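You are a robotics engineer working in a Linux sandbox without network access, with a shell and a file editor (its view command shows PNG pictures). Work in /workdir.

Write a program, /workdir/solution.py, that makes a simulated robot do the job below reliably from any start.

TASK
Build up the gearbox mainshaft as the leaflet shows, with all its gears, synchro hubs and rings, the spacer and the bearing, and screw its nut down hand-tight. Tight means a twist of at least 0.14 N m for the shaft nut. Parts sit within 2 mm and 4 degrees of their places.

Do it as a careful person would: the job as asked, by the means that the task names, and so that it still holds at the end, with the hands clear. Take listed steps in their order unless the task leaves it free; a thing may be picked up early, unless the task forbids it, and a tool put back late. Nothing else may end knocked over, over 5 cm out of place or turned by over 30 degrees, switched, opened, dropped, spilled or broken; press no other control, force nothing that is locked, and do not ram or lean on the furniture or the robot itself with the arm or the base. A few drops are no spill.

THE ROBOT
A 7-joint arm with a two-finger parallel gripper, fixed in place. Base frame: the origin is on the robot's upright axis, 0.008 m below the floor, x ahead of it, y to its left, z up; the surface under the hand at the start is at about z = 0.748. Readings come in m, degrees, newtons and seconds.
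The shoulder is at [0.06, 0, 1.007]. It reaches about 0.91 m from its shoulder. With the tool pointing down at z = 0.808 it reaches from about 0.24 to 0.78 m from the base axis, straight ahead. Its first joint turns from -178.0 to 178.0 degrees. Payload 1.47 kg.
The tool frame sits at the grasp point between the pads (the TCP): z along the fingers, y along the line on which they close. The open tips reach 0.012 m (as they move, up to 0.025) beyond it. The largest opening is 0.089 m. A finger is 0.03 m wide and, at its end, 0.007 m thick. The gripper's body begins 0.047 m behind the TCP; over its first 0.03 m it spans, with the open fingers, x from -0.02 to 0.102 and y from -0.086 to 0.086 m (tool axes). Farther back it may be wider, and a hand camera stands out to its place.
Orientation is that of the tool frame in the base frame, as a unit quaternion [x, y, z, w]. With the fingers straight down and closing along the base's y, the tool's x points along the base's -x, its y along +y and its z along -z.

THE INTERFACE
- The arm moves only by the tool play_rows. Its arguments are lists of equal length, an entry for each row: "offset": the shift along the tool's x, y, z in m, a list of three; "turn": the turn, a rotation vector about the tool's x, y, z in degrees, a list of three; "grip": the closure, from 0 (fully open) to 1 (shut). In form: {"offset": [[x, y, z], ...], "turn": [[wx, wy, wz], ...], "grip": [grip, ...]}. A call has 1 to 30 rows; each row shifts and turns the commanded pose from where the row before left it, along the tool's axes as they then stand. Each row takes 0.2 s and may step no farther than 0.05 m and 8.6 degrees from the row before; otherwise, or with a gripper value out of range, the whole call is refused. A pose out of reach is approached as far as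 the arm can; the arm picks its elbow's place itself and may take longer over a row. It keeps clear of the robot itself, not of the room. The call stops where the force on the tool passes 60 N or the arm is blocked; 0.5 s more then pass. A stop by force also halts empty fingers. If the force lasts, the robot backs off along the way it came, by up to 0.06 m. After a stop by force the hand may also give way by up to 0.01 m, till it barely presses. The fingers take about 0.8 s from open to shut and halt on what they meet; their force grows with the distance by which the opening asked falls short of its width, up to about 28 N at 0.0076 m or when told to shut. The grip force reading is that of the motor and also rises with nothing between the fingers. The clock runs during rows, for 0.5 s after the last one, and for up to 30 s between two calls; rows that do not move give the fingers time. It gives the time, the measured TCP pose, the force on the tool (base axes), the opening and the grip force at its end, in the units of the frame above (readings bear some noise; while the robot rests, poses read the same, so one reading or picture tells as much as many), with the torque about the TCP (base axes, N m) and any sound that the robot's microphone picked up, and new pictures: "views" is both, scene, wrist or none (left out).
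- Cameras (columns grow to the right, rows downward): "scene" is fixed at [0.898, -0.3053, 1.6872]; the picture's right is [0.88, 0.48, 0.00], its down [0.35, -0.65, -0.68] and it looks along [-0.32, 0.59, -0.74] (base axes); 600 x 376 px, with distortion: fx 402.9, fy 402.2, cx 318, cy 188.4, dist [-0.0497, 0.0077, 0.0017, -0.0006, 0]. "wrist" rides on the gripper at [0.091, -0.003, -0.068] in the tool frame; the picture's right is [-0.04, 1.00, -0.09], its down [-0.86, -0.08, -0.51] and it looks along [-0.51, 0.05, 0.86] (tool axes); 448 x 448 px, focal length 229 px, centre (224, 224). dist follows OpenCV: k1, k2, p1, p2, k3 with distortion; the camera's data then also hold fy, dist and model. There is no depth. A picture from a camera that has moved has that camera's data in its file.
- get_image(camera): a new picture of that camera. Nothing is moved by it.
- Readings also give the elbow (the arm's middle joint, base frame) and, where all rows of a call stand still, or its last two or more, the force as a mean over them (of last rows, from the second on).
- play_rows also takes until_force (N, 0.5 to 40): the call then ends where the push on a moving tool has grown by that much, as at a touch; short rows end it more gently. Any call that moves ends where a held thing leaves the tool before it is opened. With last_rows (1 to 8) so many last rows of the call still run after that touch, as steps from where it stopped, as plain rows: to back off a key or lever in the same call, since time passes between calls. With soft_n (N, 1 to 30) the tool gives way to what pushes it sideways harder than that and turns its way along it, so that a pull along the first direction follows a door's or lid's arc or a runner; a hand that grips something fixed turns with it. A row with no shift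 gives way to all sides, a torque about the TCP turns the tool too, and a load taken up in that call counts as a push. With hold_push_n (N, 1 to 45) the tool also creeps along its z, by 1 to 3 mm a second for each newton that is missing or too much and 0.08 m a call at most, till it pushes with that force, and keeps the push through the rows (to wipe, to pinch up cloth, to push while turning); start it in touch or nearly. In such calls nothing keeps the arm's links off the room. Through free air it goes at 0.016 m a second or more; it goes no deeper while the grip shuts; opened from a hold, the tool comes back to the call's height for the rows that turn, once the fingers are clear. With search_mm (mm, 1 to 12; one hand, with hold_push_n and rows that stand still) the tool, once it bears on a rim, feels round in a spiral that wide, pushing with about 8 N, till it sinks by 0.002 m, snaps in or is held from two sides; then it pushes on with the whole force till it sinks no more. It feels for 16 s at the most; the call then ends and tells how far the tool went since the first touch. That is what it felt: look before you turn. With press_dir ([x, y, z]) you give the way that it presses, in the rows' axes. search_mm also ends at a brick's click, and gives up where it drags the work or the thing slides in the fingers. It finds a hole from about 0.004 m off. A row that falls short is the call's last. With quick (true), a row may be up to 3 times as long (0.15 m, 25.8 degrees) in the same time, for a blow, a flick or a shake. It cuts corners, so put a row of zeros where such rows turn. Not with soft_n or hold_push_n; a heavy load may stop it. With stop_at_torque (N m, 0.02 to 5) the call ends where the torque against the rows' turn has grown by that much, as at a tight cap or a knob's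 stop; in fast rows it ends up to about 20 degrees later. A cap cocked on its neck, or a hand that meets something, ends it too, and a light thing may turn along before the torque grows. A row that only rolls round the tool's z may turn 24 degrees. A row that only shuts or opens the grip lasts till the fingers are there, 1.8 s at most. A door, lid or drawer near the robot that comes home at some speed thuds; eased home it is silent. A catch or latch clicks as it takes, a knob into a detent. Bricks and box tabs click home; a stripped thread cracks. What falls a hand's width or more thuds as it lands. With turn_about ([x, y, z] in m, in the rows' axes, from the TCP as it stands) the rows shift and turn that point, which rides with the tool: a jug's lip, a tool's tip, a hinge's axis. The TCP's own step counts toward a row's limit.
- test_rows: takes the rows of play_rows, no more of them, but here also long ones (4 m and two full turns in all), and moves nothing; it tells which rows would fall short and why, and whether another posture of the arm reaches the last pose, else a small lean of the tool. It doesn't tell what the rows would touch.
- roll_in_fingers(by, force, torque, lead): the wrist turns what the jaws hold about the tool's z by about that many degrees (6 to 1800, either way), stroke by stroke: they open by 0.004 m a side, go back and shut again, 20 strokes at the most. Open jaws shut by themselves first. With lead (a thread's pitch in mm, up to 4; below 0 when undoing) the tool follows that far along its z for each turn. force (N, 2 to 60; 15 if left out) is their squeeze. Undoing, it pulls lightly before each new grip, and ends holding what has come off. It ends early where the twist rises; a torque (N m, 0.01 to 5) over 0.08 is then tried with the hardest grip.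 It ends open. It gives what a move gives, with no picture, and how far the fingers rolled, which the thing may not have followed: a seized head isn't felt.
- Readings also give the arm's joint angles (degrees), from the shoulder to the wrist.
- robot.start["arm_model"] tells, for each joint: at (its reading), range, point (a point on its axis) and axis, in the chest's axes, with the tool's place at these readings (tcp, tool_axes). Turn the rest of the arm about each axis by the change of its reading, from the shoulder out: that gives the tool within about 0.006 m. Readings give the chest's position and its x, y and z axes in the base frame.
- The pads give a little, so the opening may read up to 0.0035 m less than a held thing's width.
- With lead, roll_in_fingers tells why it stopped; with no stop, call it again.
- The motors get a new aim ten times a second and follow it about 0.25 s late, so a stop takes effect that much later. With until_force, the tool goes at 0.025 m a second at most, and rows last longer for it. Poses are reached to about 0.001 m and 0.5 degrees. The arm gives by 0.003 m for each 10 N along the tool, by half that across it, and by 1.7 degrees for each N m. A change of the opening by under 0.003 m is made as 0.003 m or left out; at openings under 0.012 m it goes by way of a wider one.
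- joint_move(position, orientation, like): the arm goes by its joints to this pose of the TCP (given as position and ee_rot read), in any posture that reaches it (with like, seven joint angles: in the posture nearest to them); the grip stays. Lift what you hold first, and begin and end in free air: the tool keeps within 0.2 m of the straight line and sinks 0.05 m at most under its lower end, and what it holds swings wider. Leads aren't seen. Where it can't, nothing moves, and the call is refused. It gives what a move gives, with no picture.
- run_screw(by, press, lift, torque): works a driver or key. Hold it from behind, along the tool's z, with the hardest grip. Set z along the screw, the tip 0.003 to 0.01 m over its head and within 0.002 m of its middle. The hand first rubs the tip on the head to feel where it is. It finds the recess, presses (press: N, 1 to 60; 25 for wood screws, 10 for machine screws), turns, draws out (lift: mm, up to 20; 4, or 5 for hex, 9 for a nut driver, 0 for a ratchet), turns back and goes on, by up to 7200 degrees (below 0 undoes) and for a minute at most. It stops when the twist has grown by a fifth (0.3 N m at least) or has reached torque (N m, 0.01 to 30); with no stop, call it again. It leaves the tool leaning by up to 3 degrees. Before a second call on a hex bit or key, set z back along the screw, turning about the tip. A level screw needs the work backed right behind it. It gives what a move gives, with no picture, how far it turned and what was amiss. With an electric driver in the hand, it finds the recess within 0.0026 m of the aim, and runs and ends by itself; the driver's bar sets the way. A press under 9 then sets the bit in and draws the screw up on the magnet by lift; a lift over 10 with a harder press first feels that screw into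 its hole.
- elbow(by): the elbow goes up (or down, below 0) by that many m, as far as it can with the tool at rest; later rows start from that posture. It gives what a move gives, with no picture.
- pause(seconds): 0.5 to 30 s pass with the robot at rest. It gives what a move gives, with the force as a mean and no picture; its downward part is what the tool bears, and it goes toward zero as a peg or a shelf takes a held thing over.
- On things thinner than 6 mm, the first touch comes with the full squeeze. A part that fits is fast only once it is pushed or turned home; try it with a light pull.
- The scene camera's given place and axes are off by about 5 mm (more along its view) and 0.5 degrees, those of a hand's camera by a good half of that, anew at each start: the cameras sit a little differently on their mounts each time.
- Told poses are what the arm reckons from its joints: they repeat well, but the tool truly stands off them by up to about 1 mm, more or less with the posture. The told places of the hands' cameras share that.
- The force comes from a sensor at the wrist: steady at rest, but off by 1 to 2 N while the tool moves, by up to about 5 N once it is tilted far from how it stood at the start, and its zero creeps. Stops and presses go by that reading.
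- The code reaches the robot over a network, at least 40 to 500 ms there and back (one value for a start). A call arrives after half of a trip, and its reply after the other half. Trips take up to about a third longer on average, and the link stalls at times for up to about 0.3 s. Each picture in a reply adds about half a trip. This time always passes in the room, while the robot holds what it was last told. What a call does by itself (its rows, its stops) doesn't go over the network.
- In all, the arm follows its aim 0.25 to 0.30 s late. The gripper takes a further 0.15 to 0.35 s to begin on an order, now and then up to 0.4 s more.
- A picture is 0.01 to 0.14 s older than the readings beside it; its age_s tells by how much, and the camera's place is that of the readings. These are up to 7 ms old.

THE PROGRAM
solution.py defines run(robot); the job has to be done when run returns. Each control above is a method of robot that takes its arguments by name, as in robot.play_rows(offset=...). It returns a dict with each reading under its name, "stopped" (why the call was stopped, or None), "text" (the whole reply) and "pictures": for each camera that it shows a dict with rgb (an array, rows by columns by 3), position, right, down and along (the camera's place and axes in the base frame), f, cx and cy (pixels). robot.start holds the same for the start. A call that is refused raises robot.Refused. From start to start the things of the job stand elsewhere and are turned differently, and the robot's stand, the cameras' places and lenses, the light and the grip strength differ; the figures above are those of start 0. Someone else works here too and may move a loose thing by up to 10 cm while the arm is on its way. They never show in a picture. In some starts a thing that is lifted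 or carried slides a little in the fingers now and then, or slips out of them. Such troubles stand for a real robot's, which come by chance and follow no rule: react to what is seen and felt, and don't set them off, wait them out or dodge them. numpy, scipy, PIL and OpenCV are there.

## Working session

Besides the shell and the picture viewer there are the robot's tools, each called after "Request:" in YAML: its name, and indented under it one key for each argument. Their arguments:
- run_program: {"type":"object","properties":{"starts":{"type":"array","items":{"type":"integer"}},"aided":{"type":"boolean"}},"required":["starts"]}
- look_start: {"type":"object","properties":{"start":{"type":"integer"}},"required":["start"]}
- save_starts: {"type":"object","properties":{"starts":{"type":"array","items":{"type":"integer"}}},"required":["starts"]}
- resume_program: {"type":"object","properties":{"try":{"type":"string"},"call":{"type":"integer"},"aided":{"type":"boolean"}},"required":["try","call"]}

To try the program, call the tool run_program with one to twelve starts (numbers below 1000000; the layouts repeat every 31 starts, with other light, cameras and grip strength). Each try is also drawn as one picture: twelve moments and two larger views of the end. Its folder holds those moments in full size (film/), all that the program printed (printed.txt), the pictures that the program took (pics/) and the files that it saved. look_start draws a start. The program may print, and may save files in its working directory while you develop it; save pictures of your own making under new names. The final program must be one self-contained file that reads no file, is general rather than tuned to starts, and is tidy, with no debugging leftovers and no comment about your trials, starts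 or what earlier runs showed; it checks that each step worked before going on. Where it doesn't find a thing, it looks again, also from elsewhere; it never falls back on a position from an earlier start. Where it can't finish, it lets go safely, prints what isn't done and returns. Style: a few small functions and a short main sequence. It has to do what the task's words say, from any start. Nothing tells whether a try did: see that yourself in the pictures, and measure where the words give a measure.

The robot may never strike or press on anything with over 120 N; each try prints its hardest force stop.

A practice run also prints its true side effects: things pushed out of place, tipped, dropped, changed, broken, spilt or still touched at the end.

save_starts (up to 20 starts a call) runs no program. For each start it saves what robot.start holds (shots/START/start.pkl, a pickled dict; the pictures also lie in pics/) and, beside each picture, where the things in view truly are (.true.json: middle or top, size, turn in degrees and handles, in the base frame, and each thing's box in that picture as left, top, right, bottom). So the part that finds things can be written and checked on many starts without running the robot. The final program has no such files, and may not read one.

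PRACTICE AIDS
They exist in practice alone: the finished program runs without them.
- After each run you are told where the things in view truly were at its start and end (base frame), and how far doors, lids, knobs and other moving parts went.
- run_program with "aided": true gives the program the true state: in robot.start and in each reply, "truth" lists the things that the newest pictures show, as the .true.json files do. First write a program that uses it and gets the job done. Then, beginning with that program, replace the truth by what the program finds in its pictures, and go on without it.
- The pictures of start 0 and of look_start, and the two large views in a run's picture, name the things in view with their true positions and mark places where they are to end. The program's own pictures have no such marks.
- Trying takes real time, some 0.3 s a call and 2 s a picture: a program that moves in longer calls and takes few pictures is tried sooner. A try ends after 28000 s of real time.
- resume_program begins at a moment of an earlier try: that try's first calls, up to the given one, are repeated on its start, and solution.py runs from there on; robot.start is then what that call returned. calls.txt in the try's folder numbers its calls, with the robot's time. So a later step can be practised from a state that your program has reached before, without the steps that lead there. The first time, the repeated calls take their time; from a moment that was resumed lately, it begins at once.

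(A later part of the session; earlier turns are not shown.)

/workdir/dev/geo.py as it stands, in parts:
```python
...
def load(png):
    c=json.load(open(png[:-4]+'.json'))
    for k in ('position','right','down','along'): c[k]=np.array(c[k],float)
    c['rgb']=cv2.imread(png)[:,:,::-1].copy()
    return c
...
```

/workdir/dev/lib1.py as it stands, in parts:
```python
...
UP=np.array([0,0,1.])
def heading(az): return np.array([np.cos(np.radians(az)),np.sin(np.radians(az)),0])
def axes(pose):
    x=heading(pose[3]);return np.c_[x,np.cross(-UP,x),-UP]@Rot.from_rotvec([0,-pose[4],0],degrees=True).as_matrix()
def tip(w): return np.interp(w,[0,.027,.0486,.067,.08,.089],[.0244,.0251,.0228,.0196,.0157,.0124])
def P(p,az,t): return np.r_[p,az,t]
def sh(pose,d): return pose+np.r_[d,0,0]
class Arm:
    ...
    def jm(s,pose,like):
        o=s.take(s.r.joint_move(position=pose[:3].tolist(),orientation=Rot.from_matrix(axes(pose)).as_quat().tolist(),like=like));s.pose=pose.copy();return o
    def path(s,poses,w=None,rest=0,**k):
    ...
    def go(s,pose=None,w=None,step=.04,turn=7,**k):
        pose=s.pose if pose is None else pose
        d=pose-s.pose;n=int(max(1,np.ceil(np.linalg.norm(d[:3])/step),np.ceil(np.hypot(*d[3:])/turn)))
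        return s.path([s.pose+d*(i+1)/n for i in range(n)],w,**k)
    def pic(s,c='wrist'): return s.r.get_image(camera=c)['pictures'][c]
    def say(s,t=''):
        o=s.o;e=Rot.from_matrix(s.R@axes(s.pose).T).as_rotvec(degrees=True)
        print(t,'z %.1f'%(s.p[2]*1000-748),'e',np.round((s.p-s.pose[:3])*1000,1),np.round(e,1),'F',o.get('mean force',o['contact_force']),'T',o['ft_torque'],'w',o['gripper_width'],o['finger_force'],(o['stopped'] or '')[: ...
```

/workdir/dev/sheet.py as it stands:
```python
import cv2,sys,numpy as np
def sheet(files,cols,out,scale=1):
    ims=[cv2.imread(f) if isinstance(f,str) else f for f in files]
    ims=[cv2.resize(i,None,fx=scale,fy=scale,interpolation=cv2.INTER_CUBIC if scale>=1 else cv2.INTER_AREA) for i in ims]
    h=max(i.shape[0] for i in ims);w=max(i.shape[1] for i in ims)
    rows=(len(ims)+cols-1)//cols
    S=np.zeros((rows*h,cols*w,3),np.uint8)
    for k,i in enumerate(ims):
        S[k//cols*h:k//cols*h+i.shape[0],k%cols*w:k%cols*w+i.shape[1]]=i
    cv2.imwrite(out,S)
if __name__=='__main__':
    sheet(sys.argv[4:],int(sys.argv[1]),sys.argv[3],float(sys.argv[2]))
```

Request:
run_program:
  starts: [0]
  aided: true

```text
start 0: the program ran to its end; ended at 145 s after 69 calls; force stops 0; side effects: none; picture: runs/007_start0/film.png
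truly, at the start (base frame, m): red ringed gear middle [0.276, 0.409, 0.761], turned -134.0 degrees; synchro ring middle [0.387, 0.649, 0.753], turned -159.0 degrees; black synchro hub middle [0.437, 0.289, 0.759], turned 135.0 degrees; synchro ring middle [0.532, 0.538, 0.753], turned -141.0 degrees; yellow ringed gear middle [0.765, 0.219, 0.765], turned 155.0 degrees; spacer collar middle [0.195, 0.513, 0.753], turned 33.0 degrees; green ringed gear middle [0.517, 0.294, 0.76], turned -20.0 degrees; synchro ring middle [0.648, 0.202, 0.753], turned -4.0 degrees; silver synchro hub middle [0.322, 0.568, 0.759], turned 26.0 degrees; synchro ring middle [0.643, 0.286, 0.753], turned -95.0 degrees; blue ringed gear middle [0.689, 0.378, 0.76], turned 116.0 degrees; ball bearing middle [0.779, 0.083, 0.755], turned -86.0 degrees; shaft nut middle [0.379, 0.465, 0.755], turned 83.0 degrees
truly, at the end (base frame, m): red ringed gear middle [0.276, 0.418, 0.761], turned -133.0 degrees; synchro ring middle [0.472, 0.414, 0.789], turned -175.0 degrees; black synchro hub middle [0.477, 0.413, 0.819], turned 145.0 degrees; synchro ring middle [0.532, 0.538, 0.753], turned -141.0 degrees; yellow ringed gear middle [0.765, 0.219, 0.765], turned 155.0 degrees; spacer collar middle [0.195, 0.513, 0.753], turned 33.0 degrees; green ringed gear middle [0.517, 0.294, 0.76], turned -20.0 degrees; synchro ring middle [0.648, 0.202, 0.753], turned -4.0 degrees; silver synchro hub middle [0.322, 0.568, 0.759], turned 26.0 degrees; synchro ring middle [0.643, 0.286, 0.753], turned -95.0 degrees; blue ringed gear middle [0.689, 0.378, 0.76], turned 116.0 degrees; ball bearing middle [0.779, 0.083, 0.755], turned -86.0 degrees; shaft nut middle [0.379, 0.465, 0.755], turned 83.0 degrees
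 F [-0.04, -0.12, 0.16] T [-0.02, 0.03, -0.01] w 0.0576 0.0  []
   truth []
synchro ring z 27.2 e [0.1 0.8 0. ] [-0.2  0.1 -0.2] F [0.2, 0.2, 0.3] T [-0.03, 0.05, -0.01] w 0.0685 0.0  []
shut z 27.3 e [0.1 0.8 0.1] [-0.1  0.1 -0.2] F [0.26, 0.11, 0.11] T [-0.02, 0.02, 0.0] w 0.0531 27.2  []
   truth [([0.387, 0.649, 0.753], 0, -159.0, [0.748, 0.758])]
lift z 77.5 e [0.1 0.2 0.3] [-0.1 -0.  -0.2] F [0.26, -0.03, -0.21] T [0.0, 0.06, 0.0] w 0.0531 27.9  []
[40.9, 14.7, 24.8, 98.9, -52.2, 52.3, -98.6]
over z 267.0 e [-0.1  0.1 -0.2] [ 0.1 -0.1 -0. ] F [0.29, -0.23, -0.88] T [-0.01, 0.0, -0.01] w 0.0528 25.2  []
   truth [([0.476, 0.413, 0.989], 2, -175.0, [0.983, 0.995])]
down z 74.7 e [-0.6  0.5  0.5] [ 0.1 -0.1 -0. ] F [-0.1, 0.3, -0.6] T [-0.03, -0.01, -0.02] w 0.0528 25.7  []
   truth [([0.476, 0.414, 0.797], 1, -175.0, [0.791, 0.803])]
   above seat -3.453508614866596
open z 74.7 e [-0.6  0.4  0.5] [ 0.1 -0.1 -0. ] F [0.11, 0.06, -0.19] T [-0.02, 0.0, 0.0] w 0.0688 0.2  []
   truth [([0.472, 0.414, 0.789], 0, -175.0, [0.784, 0.794])]
black z 28.2 e [-0.1 -0.3 -0.3] [ 0.   0.1 -0. ] F [0.2, -0.2, 0.1] T [0.01, 0.05, 0.03] w 0.0736 0.0  []
shut z 28.4 e [-0.1 -0.3 -0.1] [ 0.1  0.  -0.1] F [0.39, -0.13, 0.29] T [0.06, 0.08, 0.05] w 0.0592 27.8  []
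   truth [([0.437, 0.289, 0.759], 0, 135.0, [0.748, 0.77])]
lift z 78.6 e [0.3 0.  0.1] [ 0.   0.1 -0. ] F [0.27, -0.09, -3.15] T [0.03, 0.04, 0.05] w 0.0592 27.7  []
[21.8, -18.2, 9.2, 135.2, 48.6, 38.0, 108.6]
over z 268.4 e [-0.2  0.1 -0.1] [ 0.1  0.2 -0.1] F [0.49, 0.25, -3.13] T [-0.01, 0.04, 0.04] w 0.0592 27.5  []
   truth [([0.477, 0.413, 0.999], 0, 160.0, [0.988, 1.01])]
down z 108.4 e [ 0.1  0.3 -0. ] [ 0.   0.1 -0.2] F [0.3, -0.8, -2.4] T [-0.03, 0.06, 0.05] w 0.0592 27.8 stopped in row 22: the force on the tool []
   truth [([0.477, 0.413, 0.839], 1, 160.0, [0.828, 0.85])]
   above seat 21.89270427685297
1 20.6 z 107.1 e [ 0.2  0.1 -0. ] [0.1 0.2 0.1] F [0.7, -0.4, -2.7] T [0.0, 0.05, 0.04] w 0.0592 28.1 stopped in row 6: the force on the tool  []
2 19.2 z 105.7 e [-0.   0.1 -0. ] [-0.   0.2 -0. ] F [0.8, -0.1, -2.3] T [-0.07, 0.05, 0.04] w 0.0592 28.3 stopped in row 7: the force on the tool  []
3 1.8 z 88.3 e [-0.1  0.3 -0. ] [0.  0.2 0.1] F [0.1, -0.5, -2.7] T [-0.02, 0.03, 0.04] w 0.0592 28.0 stopped in row 15: the force on the tool []
open z 88.4 e [-0.1  0.4  0.1] [0.  0.2 0.1] F [0.21, -0.35, -0.49] T [0.03, 0.02, 0.03] w 0.0739 0.1  []
   truth [([0.477, 0.413, 0.819], 0, 145.0, [0.808, 0.83])]
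```

```bash
cd /workdir; head -25 runs/007_start0/printed.txt | cut -c1-200; python3 dev/sheet.py 4 1 dev/s1.png $(ls runs/007_start0/pics/*wrist.png | tail -12 | sed -n '1p;5,7p;9,12p')
```

```text
jm z 357.2 e [-0.3 -0.2 -0.5] [0.2 0.1 0.1] F [0.1, 0.0, 0.1] T [-0.02, 0.01, 0.01] w 0.089 0.0  []
[31.0, 3.6, 1.3, 101.9, 43.3, 60.5, 99.9]
at z 217.4 e [ 0.4 -0.1 -0.3] [-0.  -0.1 -0.1] F [0.34, 0.09, 0.13] T [-0.02, 0.03, 0.02] w 0.0451 0.2  []
-85 0.19 centre -1.7838704212812528 play 25.98446974034624 0.0451
at z 137.8 e [ 0.  -0.3  0.1] [-0.  -0.1  0.1] F [0.43, 0.05, -0.12] T [-0.02, 0.02, 0.02] w 0.0451 0.0  []
-85 0.11 centre -1.9656782123500527 play 20.007301551795752 0.0451
jm z 357.6 e [ 0.2  0.3 -0.1] [ 0.  -0.   0.3] F [-0.2, 0.4, -0.3] T [-0.06, -0.05, -0.03] w 0.0451 0.1  []
[43.9, 6.1, 15.4, 98.4, -45.0, 65.7, -95.6]
at z 217.6 e [ 0.2  0.4 -0.1] [0.  0.1 0. ] F [0.05, 0.09, -0.52] T [-0.02, -0.03, 0.0] w 0.0451 0.0  []
170 0.19 centre 1.0521342300391368 play 25.74914740401024 0.0451
at z 137.0 e [-0.5  0.3 -0.7] [-0.1  0.  -0.1] F [0.21, 0.22, -0.36] T [0.0, 0.0, 0.0] w 0.0451 0.0  []
170 0.11 centre 0.9942114335051433 play 19.944730216406914 0.0451
[0.4768 0.4133 0.748 ]
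red z 47.4 e [ 0.4 -0.4  0.3] [-0.   0.  -0.2] F [-0.2, 0.1, -0.1] T [-0.03, -0.04, -0.01] w 0.0579 0.1  []
shut z 47.5 e [ 0.3 -0.4  0.4] [-0.   0.  -0.2] F [-0.17, 0.17, 0.05] T [0.01, -0.11, -0.01] w 0.0435 27.9  []
   truth [([0.276, 0.409, 0.761], 0, -134.0, [0.748, 0.774])]
lift z 98.0 e [0.3 0.5 0. ] [ 0.1 -0.  -0.1] F [-0.12, -0.12, -0.34] T [-0.01, 0.01, 0.0] w 0.032 0.2 stopped in row 6: the held thing left th []
[45.9, -2.3, 22.9, 112.6, -44.1, 67.4, -84.1]
over z 286.8 e [ 0.3 -0.3 -0.3] [-0.   0.1 -0.1] F [0.29, 0.2, -0.24] T [-0.03, -0.03, -0.02] w 0.0 22.6  []
   truth []
down z 258.1 e [ 0.2 -0.3 -0. ] [ 0.2 -0.3 -0.2] F [-0.5, -0.2, 0.7] T [-0.03, -0.02, -0.01] w 0.0 22.4 stopped in row 6: the force on the tool  []
   truth []
   above seat 178.95533553866082
open z 258.1 e [ 0.  -0.5 -0. ] [-0.   0.  -0.2] F [-0.04, -0.12, 0.16] T [-0.02, 0.03, -0.01] w 0.0576 0.0  []
   truth []
```

View /workdir/dev/s1.png

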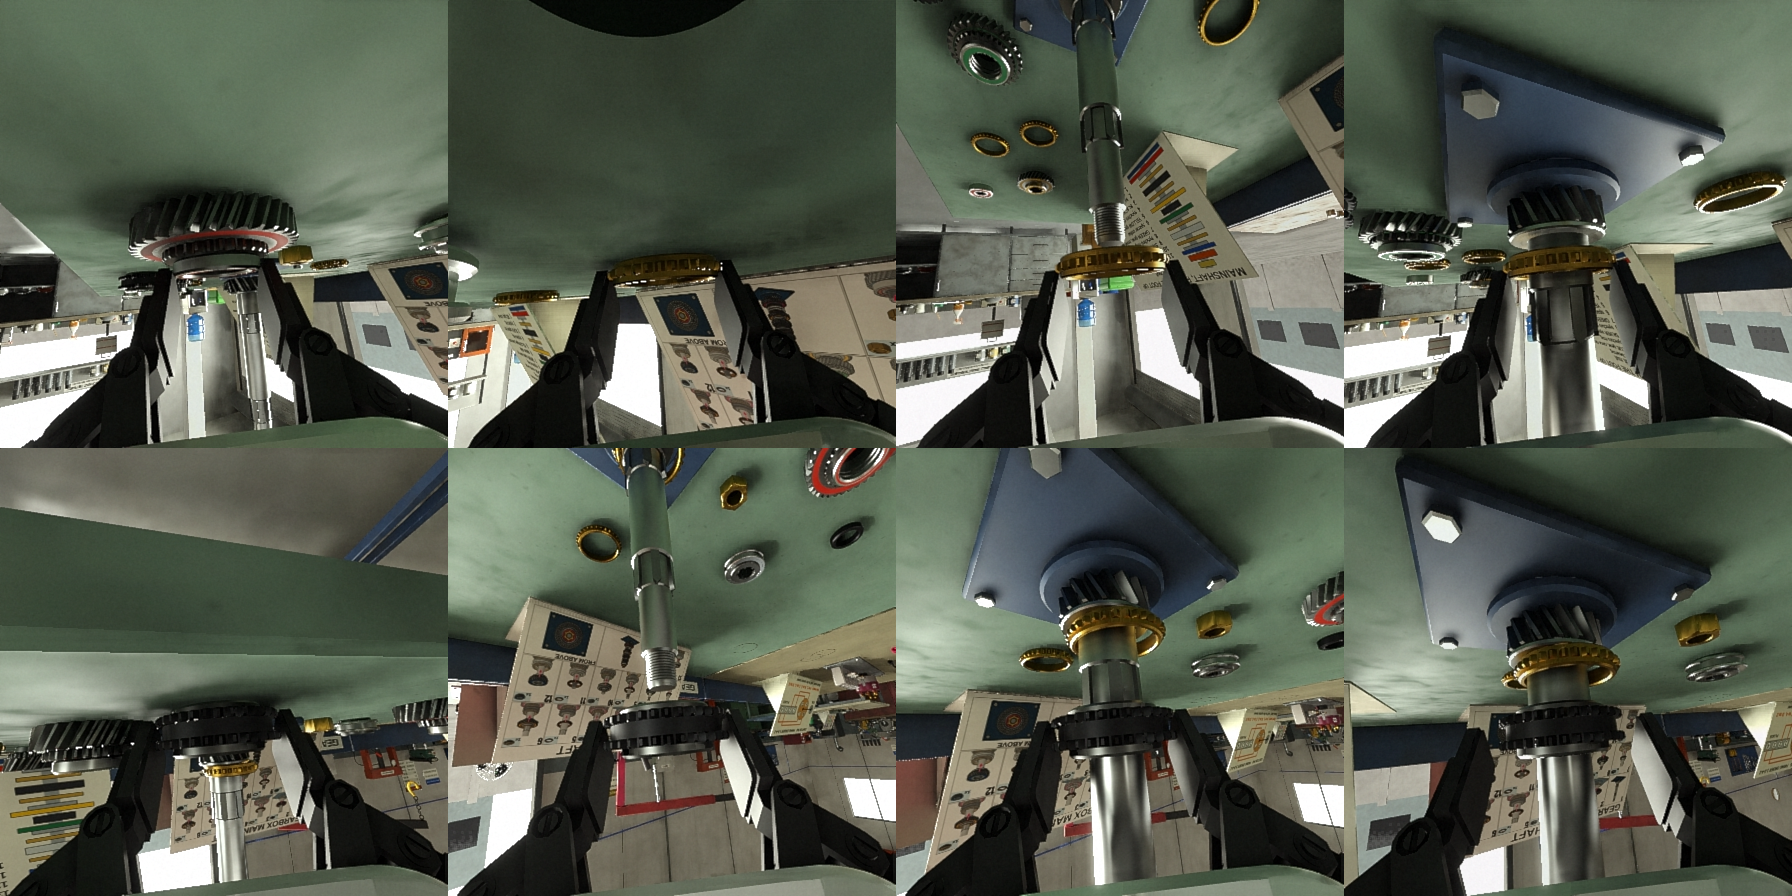

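```bash
cd /workdir; cat >> dev/lib1.py <<'E'
def hold(c,az,t,w,d=.0015):
    """pose with the fingers' low corners at c"""
    a=np.radians(t);L=tip(w)
    return P(np.array(c)+heading(az)*(L*np.sin(a)-np.sign(t)*.015*np.cos(a)+d)+UP*(L*np.cos(a)+.015*abs(np.sin(a))),az,t)
def tr(o,name,c):
    T=[t for t in o['truth'] if name in t['name'] and np.hypot(*(np.array(t['centre'])-c)[:2])<.05]
    print('   truth',[(t['centre'],t['tilt'],t['yaw'],t['foot_top_z']) for t in T])
    return T
E
cat dev/lib1.py > solution.py; cat >> solution.py <<'E'
def run(robot):
    A=Arm(robot);Z=.748;T=42
    S=np.array([.4768,.4133,Z])
    like={170:[70,10,0,110,-70,50,-70],-85:[15,10,0,110,70,50,70]}
    az=170
    A.jm(hold(S+UP*.33,az,T,.04),like[az])
    A.go(hold(S+UP*.11,az,T,.026),w=.04);A.go(w=0);A.say('shaft')
    for i in range(6):
        A.go(sh(A.pose,UP*.004),rest=2);A.say('pull')
    A.go(w=.05);A.go(hold(S+UP*.3,az,T,.026))
    c=np.array([.276,.409,Z])
    for dia,gz,d in ((.044,.0198,.0015),(.044,.0198,-.001),(.044,.0198,.004),(.055,.0148,0),(.083,.002,0)):
        g=hold(c+UP*gz,az,T,dia,d)
        A.go(sh(g,UP*.03),w=min(.089,dia+.014));A.go(g,until_force=5,step=.004);print(dia,gz,d)
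        o=A.go(w=0);A.say('shut')
        for h in (.004,.012,.03):
            o=A.go(sh(g,UP*h),step=.004,rest=3,views='wrist' if h>.01 else 'none');A.say('lift')
            if h>.01: tr(o,'red',c)
        o=A.go(rest=25,views='wrist');A.say('wait');tr(o,'red',c)
        A.go(g,until_force=6,step=.004)
        o=A.go(w=min(.089,dia+.014));o=A.go(sh(g,UP*.04),views='wrist');c[:2]=tr(o,'red',c)[0]['centre'][:2]
E
```

```text
(no output)
```

Request:
run_program:
  starts: [0]
  aided: true

```text
start 0: the program ran to its end; ended at 130 s after 61 calls; force stops 0; side effects: none; picture: runs/008_start0/film.png
truly, at the start (base frame, m): red ringed gear middle [0.276, 0.409, 0.761], turned -134.0 degrees; synchro ring middle [0.387, 0.649, 0.753], turned -159.0 degrees; black synchro hub middle [0.437, 0.289, 0.759], turned 135.0 degrees; synchro ring middle [0.532, 0.538, 0.753], turned -141.0 degrees; yellow ringed gear middle [0.765, 0.219, 0.765], turned 155.0 degrees; spacer collar middle [0.195, 0.513, 0.753], turned 33.0 degrees; green ringed gear middle [0.517, 0.294, 0.76], turned -20.0 degrees; synchro ring middle [0.648, 0.202, 0.753], turned -4.0 degrees; silver synchro hub middle [0.322, 0.568, 0.759], turned 26.0 degrees; synchro ring middle [0.643, 0.286, 0.753], turned -95.0 degrees; blue ringed gear middle [0.689, 0.378, 0.76], turned 116.0 degrees; ball bearing middle [0.779, 0.083, 0.755], turned -86.0 degrees; shaft nut middle [0.379, 0.465, 0.755], turned 83.0 degrees
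truly, at the end (base frame, m): red ringed gear middle [0.27, 0.414, 0.761], turned -132.0 degrees; synchro ring middle [0.387, 0.649, 0.753], turned -159.0 degrees; black synchro hub middle [0.437, 0.289, 0.759], turned 135.0 degrees; synchro ring middle [0.532, 0.538, 0.753], turned -141.0 degrees; yellow ringed gear middle [0.765, 0.219, 0.765], turned 155.0 degrees; spacer collar middle [0.195, 0.513, 0.753], turned 33.0 degrees; green ringed gear middle [0.517, 0.294, 0.76], turned -20.0 degrees; synchro ring middle [0.648, 0.202, 0.753], turned -4.0 degrees; silver synchro hub middle [0.322, 0.568, 0.759], turned 26.0 degrees; synchro ring middle [0.643, 0.286, 0.753], turned -95.0 degrees; blue ringed gear middle [0.689, 0.378, 0.76], turned 116.0 degrees; ball bearing middle [0.779, 0.083, 0.755], turned -86.0 degrees; shaft nut middle [0.379, 0.465, 0.755], turned 83.0 degrees
, 0.411, 0.761], 0, -133.0, [0.748, 0.774])]
0.044 0.0198 0.004
shut z 48.4 e [-0.2  0.3  1.3] [ 0.1  0.1 -0.1] F [-0.18, -0.2, 0.23] T [0.01, 0.0, 0.01] w 0.0429 27.1  []
lift z 50.9 e [ 0.3  0.2 -0.2] [-0.   0.1 -0.1] F [-0.2, 0.02, -4.14] T [-0.08, 0.04, -0.03] w 0.0416 24.5  []
lift z 60.2 e [-0.1  0.8  0. ] [ 0.2 -0.  -0. ] F [0.1, 0.2, 0.0] T [-0.02, 0.0, -0.02] w 0.0307 1.2 stopped in row 4: the held thing left th []
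   truth [([0.28, 0.409, 0.761], 0, -132.0, [0.748, 0.774])]
lift z 77.0 e [-0.1  0.7 -0.1] [0.1 0.1 0.1] F [0.06, -0.07, -0.05] T [0.0, -0.04, 0.01] w 0.0 21.4  []
   truth [([0.28, 0.409, 0.761], 0, -132.0, [0.748, 0.774])]
wait z 77.0 e [-0.1  0.7 -0.1] [ 0.1  0.1 -0.1] F [0.11, -0.01, -0.08] T [0.0, -0.02, 0.0] w 0.0 21.8  []
   truth [([0.28, 0.409, 0.761], 0, -132.0, [0.748, 0.774])]
   truth [([0.269, 0.412, 0.761], 0, -132.0, [0.748, 0.774])]
0.055 0.0148 0
shut z 40.5 e [ 0.1  0.5 -0.5] [ 0.2 -0.  -0. ] F [0.06, -0.01, -0.01] T [-0.08, -0.01, -0.08] w 0.0538 27.5  []
lift z 43.1 e [ 0.5  0.3 -1.9] [ 0.2 -0.  -0. ] F [0.08, -0.01, -5.78] T [-0.01, 0.01, 0.0] w 0.0538 27.8  []
lift z 52.6 e [-0.5  0.8 -0.4] [ 0.2 -0.  -0. ] F [0.14, 0.03, -5.79] T [-0.01, 0.04, 0.0] w 0.0538 27.4  []
   truth [([0.269, 0.413, 0.773], 0, -132.0, [0.76, 0.786])]
lift z 70.4 e [ 0.1  1.  -0.6] [ 0.2 -0.  -0. ] F [0.18, 0.09, -5.74] T [-0.01, 0.01, -0.01] w 0.0538 27.9  []
   truth [([0.269, 0.413, 0.791], 0, -132.0, [0.778, 0.804])]
wait z 70.4 e [ 0.1  1.  -0.6] [ 0.2 -0.  -0. ] F [0.21, 0.05, -5.76] T [-0.01, 0.03, -0.01] w 0.0538 27.9  []
   truth [([0.269, 0.413, 0.791], 0, -132.0, [0.778, 0.804])]
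   truth [([0.269, 0.413, 0.761], 0, -132.0, [0.748, 0.774])]
0.083 0.002 0
shut z 23.4 e [0.1 0.5 0.5] [ 0.1 -0.  -0.2] F [0.27, -0.05, 0.02] T [0.05, 0.03, 0.04] w 0.0832 27.8  []
lift z 25.9 e [ 0.9  0.7 -1. ] [ 0.1 -0.  -0.2] F [0.15, 0.11, -5.79] T [-0.04, -0.03, -0.01] w 0.0832 27.7  []
lift z 35.3 e [0.1 0.7 0.4] [ 0.1 -0.  -0.2] F [0.09, 0.11, -5.78] T [-0.03, 0.02, -0.03] w 0.0832 27.5  []
   truth [([0.269, 0.414, 0.773], 0, -132.0, [0.76, 0.786])]
lift z 52.9 e [0.4 0.9 0. ] [ 0.1 -0.  -0.2] F [0.29, 0.07, -5.81] T [-0.03, -0.02, -0.03] w 0.0832 27.6  []
   truth [([0.27, 0.414, 0.79], 0, -132.0, [0.778, 0.803])]
wait z 52.8 e [ 0.3  0.8 -0.1] [ 0.1 -0.  -0.2] F [0.3, 0.12, -5.88] T [-0.02, 0.01, -0.03] w 0.0832 27.7  []
   truth [([0.27, 0.414, 0.79], 0, -132.0, [0.777, 0.803])]
   truth [([0.27, 0.414, 0.761], 0, -132.0, [0.748, 0.774])]
```

```bash
cd /workdir; head -27 runs/008_start0/printed.txt | cut -c1-170 | sed 's/e \[.*\] F/F/'
```

```text
shaft z 138.9 F [0.21, 0.45, 0.1] T [-0.27, 0.09, -0.16] w 0.0256 28.0  []
pull z 139.0 F [1.9, 3.01, -6.55] T [0.64, -0.17, 0.51] w 0.0256 27.4  []
pull z 139.1 F [3.25, 5.52, -14.13] T [-0.48, 0.13, -0.52] w 0.0256 28.1  []
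pull z 139.2 F [5.42, 7.89, -20.08] T [-0.17, 0.12, -0.02] w 0.0256 27.3  []
pull z 139.3 F [7.33, 10.51, -26.15] T [0.27, -0.03, 0.13] w 0.0256 27.2  []
pull z 139.4 F [9.21, 13.09, -32.31] T [0.0, 0.09, -0.07] w 0.0256 27.8  []
pull z 139.5 F [11.02, 15.48, -38.44] T [-0.05, 0.1, -0.41] w 0.0256 28.1  []
0.044 0.0198 0.0015
shut z 47.7 F [0.04, -0.27, 0.04] T [-0.03, 0.08, 0.02] w 0.0435 28.0  []
lift z 50.3 F [-0.07, 0.04, -5.58] T [0.0, 0.04, -0.02] w 0.0435 28.3  []
lift z 59.7 F [-0.09, -0.06, -5.84] T [0.03, 0.03, 0.0] w 0.0435 27.1  []
   truth [([0.275, 0.409, 0.773], 0, -134.0, [0.76, 0.786])]
lift z 77.8 F [-0.06, 0.05, -5.82] T [-0.02, -0.02, -0.01] w 0.0435 27.6  []
   truth [([0.275, 0.41, 0.791], 0, -134.0, [0.778, 0.804])]
wait z 77.8 F [-0.02, 0.13, -5.88] T [-0.01, 0.0, -0.01] w 0.0435 27.6  []
   truth [([0.275, 0.41, 0.791], 0, -134.0, [0.778, 0.804])]
   truth [([0.275, 0.41, 0.761], 0, -134.0, [0.748, 0.774])]
0.044 0.0198 -0.001
shut z 47.9 F [-0.16, 0.19, -0.06] T [-0.06, -0.04, -0.05] w 0.0435 28.1  []
lift z 50.5 F [0.03, 0.17, -5.67] T [-0.01, 0.04, -0.01] w 0.0435 27.6  []
lift z 59.6 F [-0.01, 0.02, -5.87] T [-0.01, -0.02, -0.01] w 0.0435 28.0  []
   truth [([0.275, 0.41, 0.773], 0, -133.0, [0.76, 0.785])]
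lift z 77.7 F [-0.03, 0.14, -5.74] T [-0.02, 0.03, -0.01] w 0.0435 27.9  []
   truth [([0.276, 0.41, 0.791], 0, -133.0, [0.778, 0.804])]
wait z 77.7 F [-0.03, 0.2, -5.76] T [-0.05, 0.0, -0.03] w 0.0435 27.7  []
   truth [([0.276, 0.41, 0.791], 0, -133.0, [0.778, 0.804])]
   truth [([0.275, 0.411, 0.761], 0, -133.0, [0.748, 0.774])]
```

```bash
cd /workdir
cat > dev/k1.py <<'E'
import sys;sys.path.insert(0,'dev')
from lib1 import *
import time
st=pickle.load(open('shots/0/start.pkl','rb'));m=st['arm_model']
pts=np.array(m['point'])+st['chest position'];ax=np.array(m['axis']);at=np.array(m['at']);tcp=np.array(m['tcp'])+st['chest position'];R0=np.array(m['tool_axes']).T
def fk(q):
    Rs=Rot.from_rotvec(ax*(q-at)[:,None],degrees=True).as_matrix()
    R=np.eye(3);t=np.zeros(3);Pp=[];Aa=[]
    for i in range(7):
        Pp.append(R@pts[i]+t);Aa.append(R@ax[i]);t=t+R@(pts[i]-Rs[i]@pts[i]);R=R@Rs[i]
    return R@tcp+t,R@R0,np.array(Pp),np.array(Aa)
def ik(q,pose,W=np.ones(7)):
    q=np.array(q,float);G=axes(pose)
    for i in range(20):
        p,R,Pp,Aa=fk(q)
        e=np.r_[pose[:3]-p,Rot.from_matrix(G@R.T).as_rotvec()]
        if np.abs(e).max()<1e-4: break
        J=np.r_[np.cross(Aa,p-Pp).T,Aa.T]*W
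        q+=W*np.degrees(J.T@np.linalg.solve(J@J.T+1e-4*np.eye(6),e))
    return q
def follow(q,a,b,n=20,**k):
    for i in range(n): q=ik(q,a+(b-a)*(i+1)/n,**k)
    return q
F=np.array([.71,.06,.775])
t=time.time()
print(follow([7.2, 48.9, -2.9, 77.5, 2.8, 53.7, 64.0],P(F,-60,0),P(F,-60,-40)).round(1),[36.5,49.2,-27.7,91.9,-31.3,38.2,103.4],time.time()-t)
F=np.array([.71,.13,.775])
print(follow([18.9, 46.4, -11.8, 85.1, 22.0, 43.2, 125.9],P(F,-130,10),P(F,-130,55)).round(1),[-15.5, 44.9, 24.4, 101.3, 91.4, 24.0, 43.6])
q=[107.9, 23.3, -27.4, 129.4, -56.9, 49.0, -41.7]
W=[P([.271,.41,.8],170,50),P([.271,.41,.888],170,50),P([.3,.35,1.08],50,0),P([.5,.2,1.08],-60,20),P([.437,.284,.888],-90,50),P([.437,.284,.8],-90,50)]
for a,b in zip(W,W[1:]): q=follow(q,a,b)
print(q.round(1),[71.2, 25.6, -52.1, 136.6, 96.1, 63.4, 36.8])
print(fk(np.array([71.2, 25.6, -52.1, 136.6, 96.1, 63.4, 36.8]))[2])
print(fk(np.zeros(7))[2:], fk(np.zeros(7))[0])
E
python3 dev/k1.py
```

```text
[ 38.9  50.2 -30.9  92.3 -27.2  37.  100.8] [36.5, 49.2, -27.7, 91.9, -31.3, 38.2, 103.4] 0.012490987777709961
[-28.6  51.   41.6 101.7  80.8  13.9  44.5] [-15.5, 44.9, 24.4, 101.3, 91.4, 24.0, 43.6]
[ 69.5  24.2 -50.  136.7  95.2  61.5  37. ] [71.2, 25.6, -52.1, 136.6, 96.1, 63.4, 36.8]
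[[0.06   0.     1.007 ]
 [0.06   0.     1.007 ]
 [0.1008 0.1198 1.2713]
 [0.1494 0.134  1.2573]
 [0.392  0.1328 1.0035]
 [0.392  0.1328 1.0035]
 [0.4375 0.1687 0.8947]]
(array([[ 0.06  ,  0.    ,  1.007 ],
       [ 0.06  ,  0.    ,  1.007 ],
       [ 0.06  ,  0.    ,  1.3   ],
       [ 0.1125,  0.    ,  1.3   ],
       [ 0.035 , -0.    ,  1.6425],
       [ 0.035 , -0.    ,  1.6425],
       [-0.0411, -0.    ,  1.7395]]), array([[ 0.    ,  0.    ,  1.    ],
       [-0.    ,  1.    ,  0.    ],
       [-0.0001, -0.    ,  1.    ],
       [-0.    ,  1.    ,  0.    ],
       [-0.    , -0.0001,  1.    ],
       [ 0.    ,  1.    ,  0.    ],
       [-0.    , -0.0001,  1.    ]])) [-0.0411 -0.0001  1.8893]
```

```bash
cd /workdir; cat dev/lib1.py > solution.py; cat >> solution.py <<'E'
def run(robot):
    A=Arm(robot)
    w=robot.start['pictures']['wrist'];al=A.R.T@w['along'];lean=12+np.degrees(np.arctan2(al[0],al[2]))
    T=np.array([t['centre'] for t in robot.start['truth'] if 'chart' not in t['name'] and 'leaf' not in t['name']])
    a=np.degrees(np.arctan2(T[:,1],T[:,0]-.06));a0=(a.max()+a.min())/2
    for k in (-2,-1,0,1,2):
        az=a0+22*k
        A.jm(P(np.array([.06,0,1.12])+.5*heading(az),az,lean),[az,0,0,80,0,60,0]);A.pic()
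E
```

```text
(no output)
```

Request:
run_program:
  starts: [3,7,9,11,8,10]
  aided: true

```text
start 3: the program ran to its end; ended at 15 s after 10 calls; force stops 0; side effects: none; picture: runs/009_start3/film.png
truly, at the start (base frame, m): red ringed gear middle [0.816, 0.094, 0.753], turned -14.0 degrees; synchro ring middle [0.332, 0.334, 0.745], turned 48.0 degrees; black synchro hub middle [0.47, 0.168, 0.751], turned -6.0 degrees; synchro ring middle [0.804, -0.146, 0.745], turned 66.0 degrees; yellow ringed gear middle [0.656, 0.012, 0.757], turned 111.0 degrees; spacer collar middle [0.42, 0.371, 0.745], turned -145.0 degrees; green ringed gear middle [0.3, 0.535, 0.752], turned 166.0 degrees; synchro ring middle [0.509, 0.012, 0.745], turned -130.0 degrees; silver synchro hub middle [0.417, 0.287, 0.751], turned -163.0 degrees; synchro ring middle [0.7, -0.102, 0.745], turned -162.0 degrees; blue ringed gear middle [0.232, 0.665, 0.752], turned -93.0 degrees; ball bearing middle [0.419, 0.5, 0.747], turned 51.0 degrees; shaft nut middle [0.554, 0.105, 0.747], turned -122.0 degrees
truly, at the end (base frame, m): synchro ring middle [0.332, 0.334, 0.745], turned 48.0 degrees; black synchro hub middle [0.47, 0.168, 0.751], turned -6.0 degrees; synchro ring middle [0.804, -0.146, 0.745], turned 66.0 degrees; yellow ringed gear middle [0.656, 0.012, 0.757], turned 111.0 degrees; spacer collar middle [0.42, 0.371, 0.745], turned -145.0 degrees; green ringed gear middle [0.3, 0.535, 0.752], turned 166.0 degrees; synchro ring middle [0.509, 0.012, 0.745], turned -130.0 degrees; silver synchro hub middle [0.417, 0.287, 0.751], turned -163.0 degrees; synchro ring middle [0.7, -0.102, 0.745], turned -162.0 degrees; blue ringed gear middle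 [0.232, 0.665, 0.752], turned -93.0 degrees; ball bearing middle [0.419, 0.5, 0.747], turned 51.0 degrees; shaft nut middle [0.554, 0.105, 0.747], turned -122.0 degrees

start 7: the program ran to its end; ended at 11 s after 10 calls; force stops 0; side effects: none; picture: runs/009_start7/film.png
truly, at the start (base frame, m): red ringed gear middle [0.264, 0.266, 0.758], turned 10.0 degrees; synchro ring middle [0.705, 0.188, 0.75], turned -150.0 degrees; black synchro hub middle [0.91, 0.022, 0.756], turned 92.0 degrees; synchro ring middle [0.404, 0.3, 0.75], turned -90.0 degrees; yellow ringed gear middle [0.543, 0.078, 0.762], turned -51.0 degrees; spacer collar middle [0.734, 0.117, 0.75], turned 68.0 degrees; green ringed gear middle [0.327, 0.4, 0.757], turned -115.0 degrees; silver synchro hub middle [0.836, 0.05, 0.756], turned -155.0 degrees; synchro ring middle [0.71, -0.029, 0.75], turned 73.0 degrees; blue ringed gear middle [0.44, 0.164, 0.757], turned -82.0 degrees; ball bearing middle [0.874, 0.16, 0.752], turned 14.0 degrees; shaft nut middle [0.618, 0.336, 0.752], turned 138.0 degrees
truly, at the end (base frame, m): red ringed gear middle [0.264, 0.266, 0.758], turned 10.0 degrees; synchro ring middle [0.705, 0.188, 0.75], turned -150.0 degrees; black synchro hub middle [0.91, 0.022, 0.756], turned 92.0 degrees; synchro ring middle [0.404, 0.3, 0.75], turned -90.0 degrees; yellow ringed gear middle [0.543, 0.078, 0.762], turned -51.0 degrees; spacer collar middle [0.734, 0.117, 0.75], turned 68.0 degrees; green ringed gear middle [0.327, 0.4, 0.757], turned -115.0 degrees; synchro ring middle [0.145, 0.404, 0.75], turned 107.0 degrees; silver synchro hub middle [0.836, 0.05, 0.756], turned -155.0 degrees; synchro ring middle [0.71, -0.029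, 0.75], turned 73.0 degrees; blue ringed gear middle [0.44, 0.164, 0.757], turned -82.0 degrees; ball bearing middle [0.874, 0.16, 0.752], turned 14.0 degrees; shaft nut middle [0.618, 0.336, 0.752], turned 138.0 degrees; leaflet middle [0.477, 0.609, 0.881], turned -37.0 degrees

start 9: the program ran to its end; ended at 11 s after 10 calls; force stops 0; side effects: none; picture: runs/009_start9/film.png
truly, at the start (base frame, m): red ringed gear middle [0.642, 0.446, 0.753], turned -63.0 degrees; synchro ring middle [0.394, 0.298, 0.745], turned -126.0 degrees; black synchro hub middle [0.317, 0.678, 0.751], turned 104.0 degrees; synchro ring middle [0.591, 0.354, 0.745], turned 57.0 degrees; yellow ringed gear middle [0.713, 0.192, 0.757], turned 154.0 degrees; spacer collar middle [0.162, 0.63, 0.745], turned 76.0 degrees; green ringed gear middle [0.36, 0.398, 0.753], turned -59.0 degrees; synchro ring middle [0.558, 0.264, 0.745], turned -3.0 degrees; silver synchro hub middle [0.803, 0.298, 0.751], turned 159.0 degrees; synchro ring middle [0.474, 0.311, 0.745], turned -163.0 degrees; blue ringed gear middle [0.516, 0.523, 0.753], turned -61.0 degrees; ball bearing middle [0.668, 0.312, 0.747], turned -127.0 degrees; shaft nut middle [0.168, 0.566, 0.747], turned -87.0 degrees
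truly, at the end (base frame, m): red ringed gear middle [0.642, 0.446, 0.753], turned -63.0 degrees; synchro ring middle [0.394, 0.298, 0.745], turned -126.0 degrees; black synchro hub middle [0.317, 0.678, 0.751], turned 104.0 degrees; synchro ring middle [0.591, 0.354, 0.745], turned 57.0 degrees; yellow ringed gear middle [0.713, 0.192, 0.757], turned 154.0 degrees; spacer collar middle [0.162, 0.63, 0.745], turned 76.0 degrees; green ringed gear middle [0.36, 0.398, 0.753], turned -59.0 degrees; synchro ring middle [0.558, 0.264, 0.745], turned -3.0 degrees; silver synchro hub middle [0.803, 0.298, 0.751], turned 159.0 degrees; synchro ring middle [0.474, 0.311, 0.745], turned -163.0 degrees; blue ringed gear middle [0.516, 0.523, 0.753], turned -61.0 degrees; ball bearing middle [0.668, 0.312, 0.747], turned -127.0 degrees; shaft nut middle [0.168, 0.566, 0.747], turned -87.0 degrees

start 11: the program ran to its end; ended at 13 s after 10 calls; force stops 0; side effects: none; picture: runs/009_start11/film.png
truly, at the start (base frame, m): red ringed gear middle [0.671, 0.273, 0.756], turned -120.0 degrees; synchro ring middle [0.35, 0.41, 0.748], turned -158.0 degrees; black synchro hub middle [0.126, 0.531, 0.754], turned 2.0 degrees; synchro ring middle [0.007, 0.536, 0.748], turned -143.0 degrees; yellow ringed gear middle [0.854, 0.099, 0.761], turned 57.0 degrees; spacer collar middle [0.196, 0.508, 0.748], turned 128.0 degrees; green ringed gear middle [0.332, 0.493, 0.756], turned 46.0 degrees; synchro ring middle [0.491, 0.254, 0.748], turned 35.0 degrees; silver synchro hub middle [0.429, 0.303, 0.754], turned 103.0 degrees; synchro ring middle [0.551, 0.336, 0.748], turned -64.0 degrees; blue ringed gear middle [0.196, 0.661, 0.756], turned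 -165.0 degrees; ball bearing middle [0.685, 0.123, 0.75], turned 103.0 degrees; shaft nut middle [0.617, 0.368, 0.75], turned 29.0 degrees
truly, at the end (base frame, m): red ringed gear middle [0.671, 0.273, 0.756], turned -120.0 degrees; synchro ring middle [0.35, 0.41, 0.748], turned -158.0 degrees; black synchro hub middle [0.126, 0.531, 0.754], turned 2.0 degrees; synchro ring middle [0.007, 0.536, 0.748], turned -143.0 degrees; yellow ringed gear middle [0.854, 0.099, 0.761], turned 57.0 degrees; spacer collar middle [0.196, 0.508, 0.748], turned 128.0 degrees; green ringed gear middle [0.332, 0.493, 0.756], turned 46.0 degrees; synchro ring middle [0.491, 0.254, 0.748], turned 35.0 degrees; silver synchro hub middle [0.429, 0.303, 0.754], turned 103.0 degrees; synchro ring middle [0.551, 0.336, 0.748], turned -64.0 degrees; blue ringed gear middle [0.196, 0.661, 0.756], turned -165.0 degrees; ball bearing middle [0.685, 0.123, 0.75], turned 103.0 degrees; shaft nut middle [0.617, 0.368, 0.75], turned 29.0 degrees

start 8: the program ran to its end; ended at 11 s after 10 calls; force stops 0; side effects: none; picture: runs/009_start8/film.png
truly, at the start (base frame, m): red ringed gear middle [0.768, 0.051, 0.761], turned -166.0 degrees; synchro ring middle [0.302, 0.345, 0.754], turned 20.0 degrees; black synchro hub middle [0.57, 0.158, 0.759], turned -83.0 degrees; synchro ring middle [0.626, 0.245, 0.754], turned -166.0 degrees; yellow ringed gear middle [0.412, 0.202, 0.765], turned -142.0 degrees; spacer collar middle [0.305, 0.443, 0.754], turned 95.0 degrees; green ringed gear middle [0.675, -0.064, 0.761], turned -139.0 degrees; synchro ring middle [0.739, 0.204, 0.754], turned -142.0 degrees; silver synchro hub middle [0.584, 0.319, 0.759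], turned 8.0 degrees; synchro ring middle [0.705, 0.131, 0.754], turned 151.0 degrees; blue ringed gear middle [0.166, 0.591, 0.761], turned -74.0 degrees; ball bearing middle [0.391, 0.383, 0.756], turned -143.0 degrees; shaft nut middle [0.33, 0.561, 0.756], turned 25.0 degrees
truly, at the end (base frame, m): red ringed gear middle [0.768, 0.051, 0.761], turned -166.0 degrees; synchro ring middle [0.302, 0.345, 0.754], turned 20.0 degrees; black synchro hub middle [0.57, 0.158, 0.759], turned -83.0 degrees; synchro ring middle [0.626, 0.245, 0.754], turned -166.0 degrees; yellow ringed gear middle [0.412, 0.202, 0.765], turned -142.0 degrees; spacer collar middle [0.305, 0.443, 0.754], turned 95.0 degrees; green ringed gear middle [0.675, -0.064, 0.761], turned -139.0 degrees; synchro ring middle [0.739, 0.204, 0.754], turned -142.0 degrees; silver synchro hub middle [0.584, 0.319, 0.759], turned 8.0 degrees; synchro ring middle [0.705, 0.131, 0.754], turned 151.0 degrees; blue ringed gear middle [0.166, 0.591, 0.761], turned -74.0 degrees; ball bearing middle [0.391, 0.383, 0.756], turned -143.0 degrees; shaft nut middle [0.33, 0.561, 0.756], turned 25.0 degrees

start 10: the program ran to its end; ended at 11 s after 10 calls; force stops 0; side effects: none; picture: runs/009_start10/film.png
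truly, at the start (base frame, m): red ringed gear middle [0.549, -0.426, 0.757], turned 96.0 degrees; synchro ring middle [0.315, -0.646, 0.749], turned 148.0 degrees; black synchro hub middle [0.679, -0.33, 0.755], turned 102.0 degrees; synchro ring middle [0.431, -0.365, 0.749], turned 131.0 degrees; yellow ringed gear middle [0.143, -0.587, 0.762], turned -121.0 degrees; spacer collar middle [0.398, -0.278, 0.749], turned 42.0 degrees; green ringed gear middle [0.064, -0.651, 0.757], turned 46.0 degrees; synchro ring middle [0.239, -0.432, 0.749], turned -70.0 degrees; silver synchro hub middle [0.63, -0.235, 0.755], turned -100.0 degrees; synchro ring middle [0.104, -0.495, 0.749], turned 80.0 degrees; blue ringed gear middle [-0.04, -0.734, 0.757], turned -41.0 degrees; ball bearing middle [0.46, -0.468, 0.751], turned 57.0 degrees; shaft nut middle [0.463, -0.312, 0.751], turned 119.0 degrees
truly, at the end (base frame, m): red ringed gear middle [0.549, -0.426, 0.757], turned 96.0 degrees; synchro ring middle [0.315, -0.646, 0.749], turned 148.0 degrees; black synchro hub middle [0.679, -0.33, 0.755], turned 102.0 degrees; synchro ring middle [0.431, -0.365, 0.749], turned 131.0 degrees; yellow ringed gear middle [0.143, -0.587, 0.762], turned -121.0 degrees; spacer collar middle [0.398, -0.278, 0.749], turned 42.0 degrees; green ringed gear middle [0.064, -0.651, 0.757], turned 46.0 degrees; synchro ring middle [0.239, -0.432, 0.749], turned -70.0 degrees; silver synchro hub middle [0.63, -0.235, 0.755], turned -100.0 degrees; synchro ring middle [0.104, -0.495, 0.749], turned 80.0 degrees; blue ringed gear middle [-0.04, -0.734, 0.757], turned -41.0 degrees; ball bearing middle [0.46, -0.468, 0.751], turned 57.0 degrees; shaft nut middle [0.463, -0.312, 0.751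], turned 119.0 degrees
```

Request:
save_starts:
  starts: [40,41,42,43,44,45,46,47,48,49,50,51,52,53,54,55,56,57,58,59]

```text
shots/40: start.pkl, pics/000_scene.true.json, pics/000_wrist.true.json
shots/41: start.pkl, pics/000_scene.true.json, pics/000_wrist.true.json
shots/42: start.pkl, pics/000_scene.true.json, pics/000_wrist.true.json
shots/43: start.pkl, pics/000_scene.true.json, pics/000_wrist.true.json
shots/44: start.pkl, pics/000_scene.true.json, pics/000_wrist.true.json
shots/45: start.pkl, pics/000_scene.true.json, pics/000_wrist.true.json
shots/46: start.pkl, pics/000_scene.true.json, pics/000_wrist.true.json
shots/47: start.pkl, pics/000_scene.true.json, pics/000_wrist.true.json
shots/48: start.pkl, pics/000_scene.true.json, pics/000_wrist.true.json
shots/49: start.pkl, pics/000_scene.true.json, pics/000_wrist.true.json
shots/50: start.pkl, pics/000_scene.true.json, pics/000_wrist.true.json
shots/51: start.pkl, pics/000_scene.true.json, pics/000_wrist.true.json
shots/52: start.pkl, pics/000_scene.true.json, pics/000_wrist.true.json
shots/53: start.pkl, pics/000_scene.true.json, pics/000_wrist.true.json
shots/54: start.pkl, pics/000_scene.true.json, pics/000_wrist.true.json
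shots/55: start.pkl, pics/000_scene.true.json, pics/000_wrist.true.json
shots/56: start.pkl, pics/000_scene.true.json, pics/000_wrist.true.json
shots/57: start.pkl, pics/000_scene.true.json, pics/000_wrist.true.json
shots/58: start.pkl, pics/000_scene.true.json, pics/000_wrist.true.json
shots/59: start.pkl, pics/000_scene.true.json, pics/000_wrist.true.json
```

Request:
save_starts:
  starts: [60,61,62,63,64,65,66,67,68,69,70,71,72,73,74,75,76,77,78,79]

```text
shots/60: start.pkl, pics/000_scene.true.json, pics/000_wrist.true.json
shots/61: start.pkl, pics/000_scene.true.json, pics/000_wrist.true.json
shots/62: start.pkl, pics/000_scene.true.json, pics/000_wrist.true.json
shots/63: start.pkl, pics/000_scene.true.json, pics/000_wrist.true.json
shots/64: start.pkl, pics/000_scene.true.json, pics/000_wrist.true.json
shots/65: start.pkl, pics/000_scene.true.json, pics/000_wrist.true.json
shots/66: start.pkl, pics/000_scene.true.json, pics/000_wrist.true.json
shots/67: start.pkl, pics/000_scene.true.json, pics/000_wrist.true.json
shots/68: start.pkl, pics/000_scene.true.json, pics/000_wrist.true.json
shots/69: start.pkl, pics/000_scene.true.json, pics/000_wrist.true.json
shots/70: start.pkl, pics/000_scene.true.json, pics/000_wrist.true.json
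shots/71: start.pkl, pics/000_scene.true.json, pics/000_wrist.true.json
shots/72: start.pkl, pics/000_scene.true.json, pics/000_wrist.true.json
shots/73: start.pkl, pics/000_scene.true.json, pics/000_wrist.true.json
shots/74: start.pkl, pics/000_scene.true.json, pics/000_wrist.true.json
shots/75: start.pkl, pics/000_scene.true.json, pics/000_wrist.true.json
shots/76: start.pkl, pics/000_scene.true.json, pics/000_wrist.true.json
shots/77: start.pkl, pics/000_scene.true.json, pics/000_wrist.true.json
shots/78: start.pkl, pics/000_scene.true.json, pics/000_wrist.true.json
shots/79: start.pkl, pics/000_scene.true.json, pics/000_wrist.true.json
```

```bash
cd /workdir; ls runs/009_start3/pics | tr '\n' ' '; python3 dev/sheet.py 4 1 dev/s1.png $(for s in 3 7 9 11 8 10; do ls runs/009_start$s/pics/*wrist.png | sed -n '3p;4p'; done)
```

```text
000_scene.json 000_scene.png 000_wrist.json 000_wrist.png 002_wrist.json 002_wrist.png 005_wrist.json 005_wrist.png 007_wrist.json 007_wrist.png 010_wrist.json 010_wrist.png 012_wrist.json 012_wrist.png 
```

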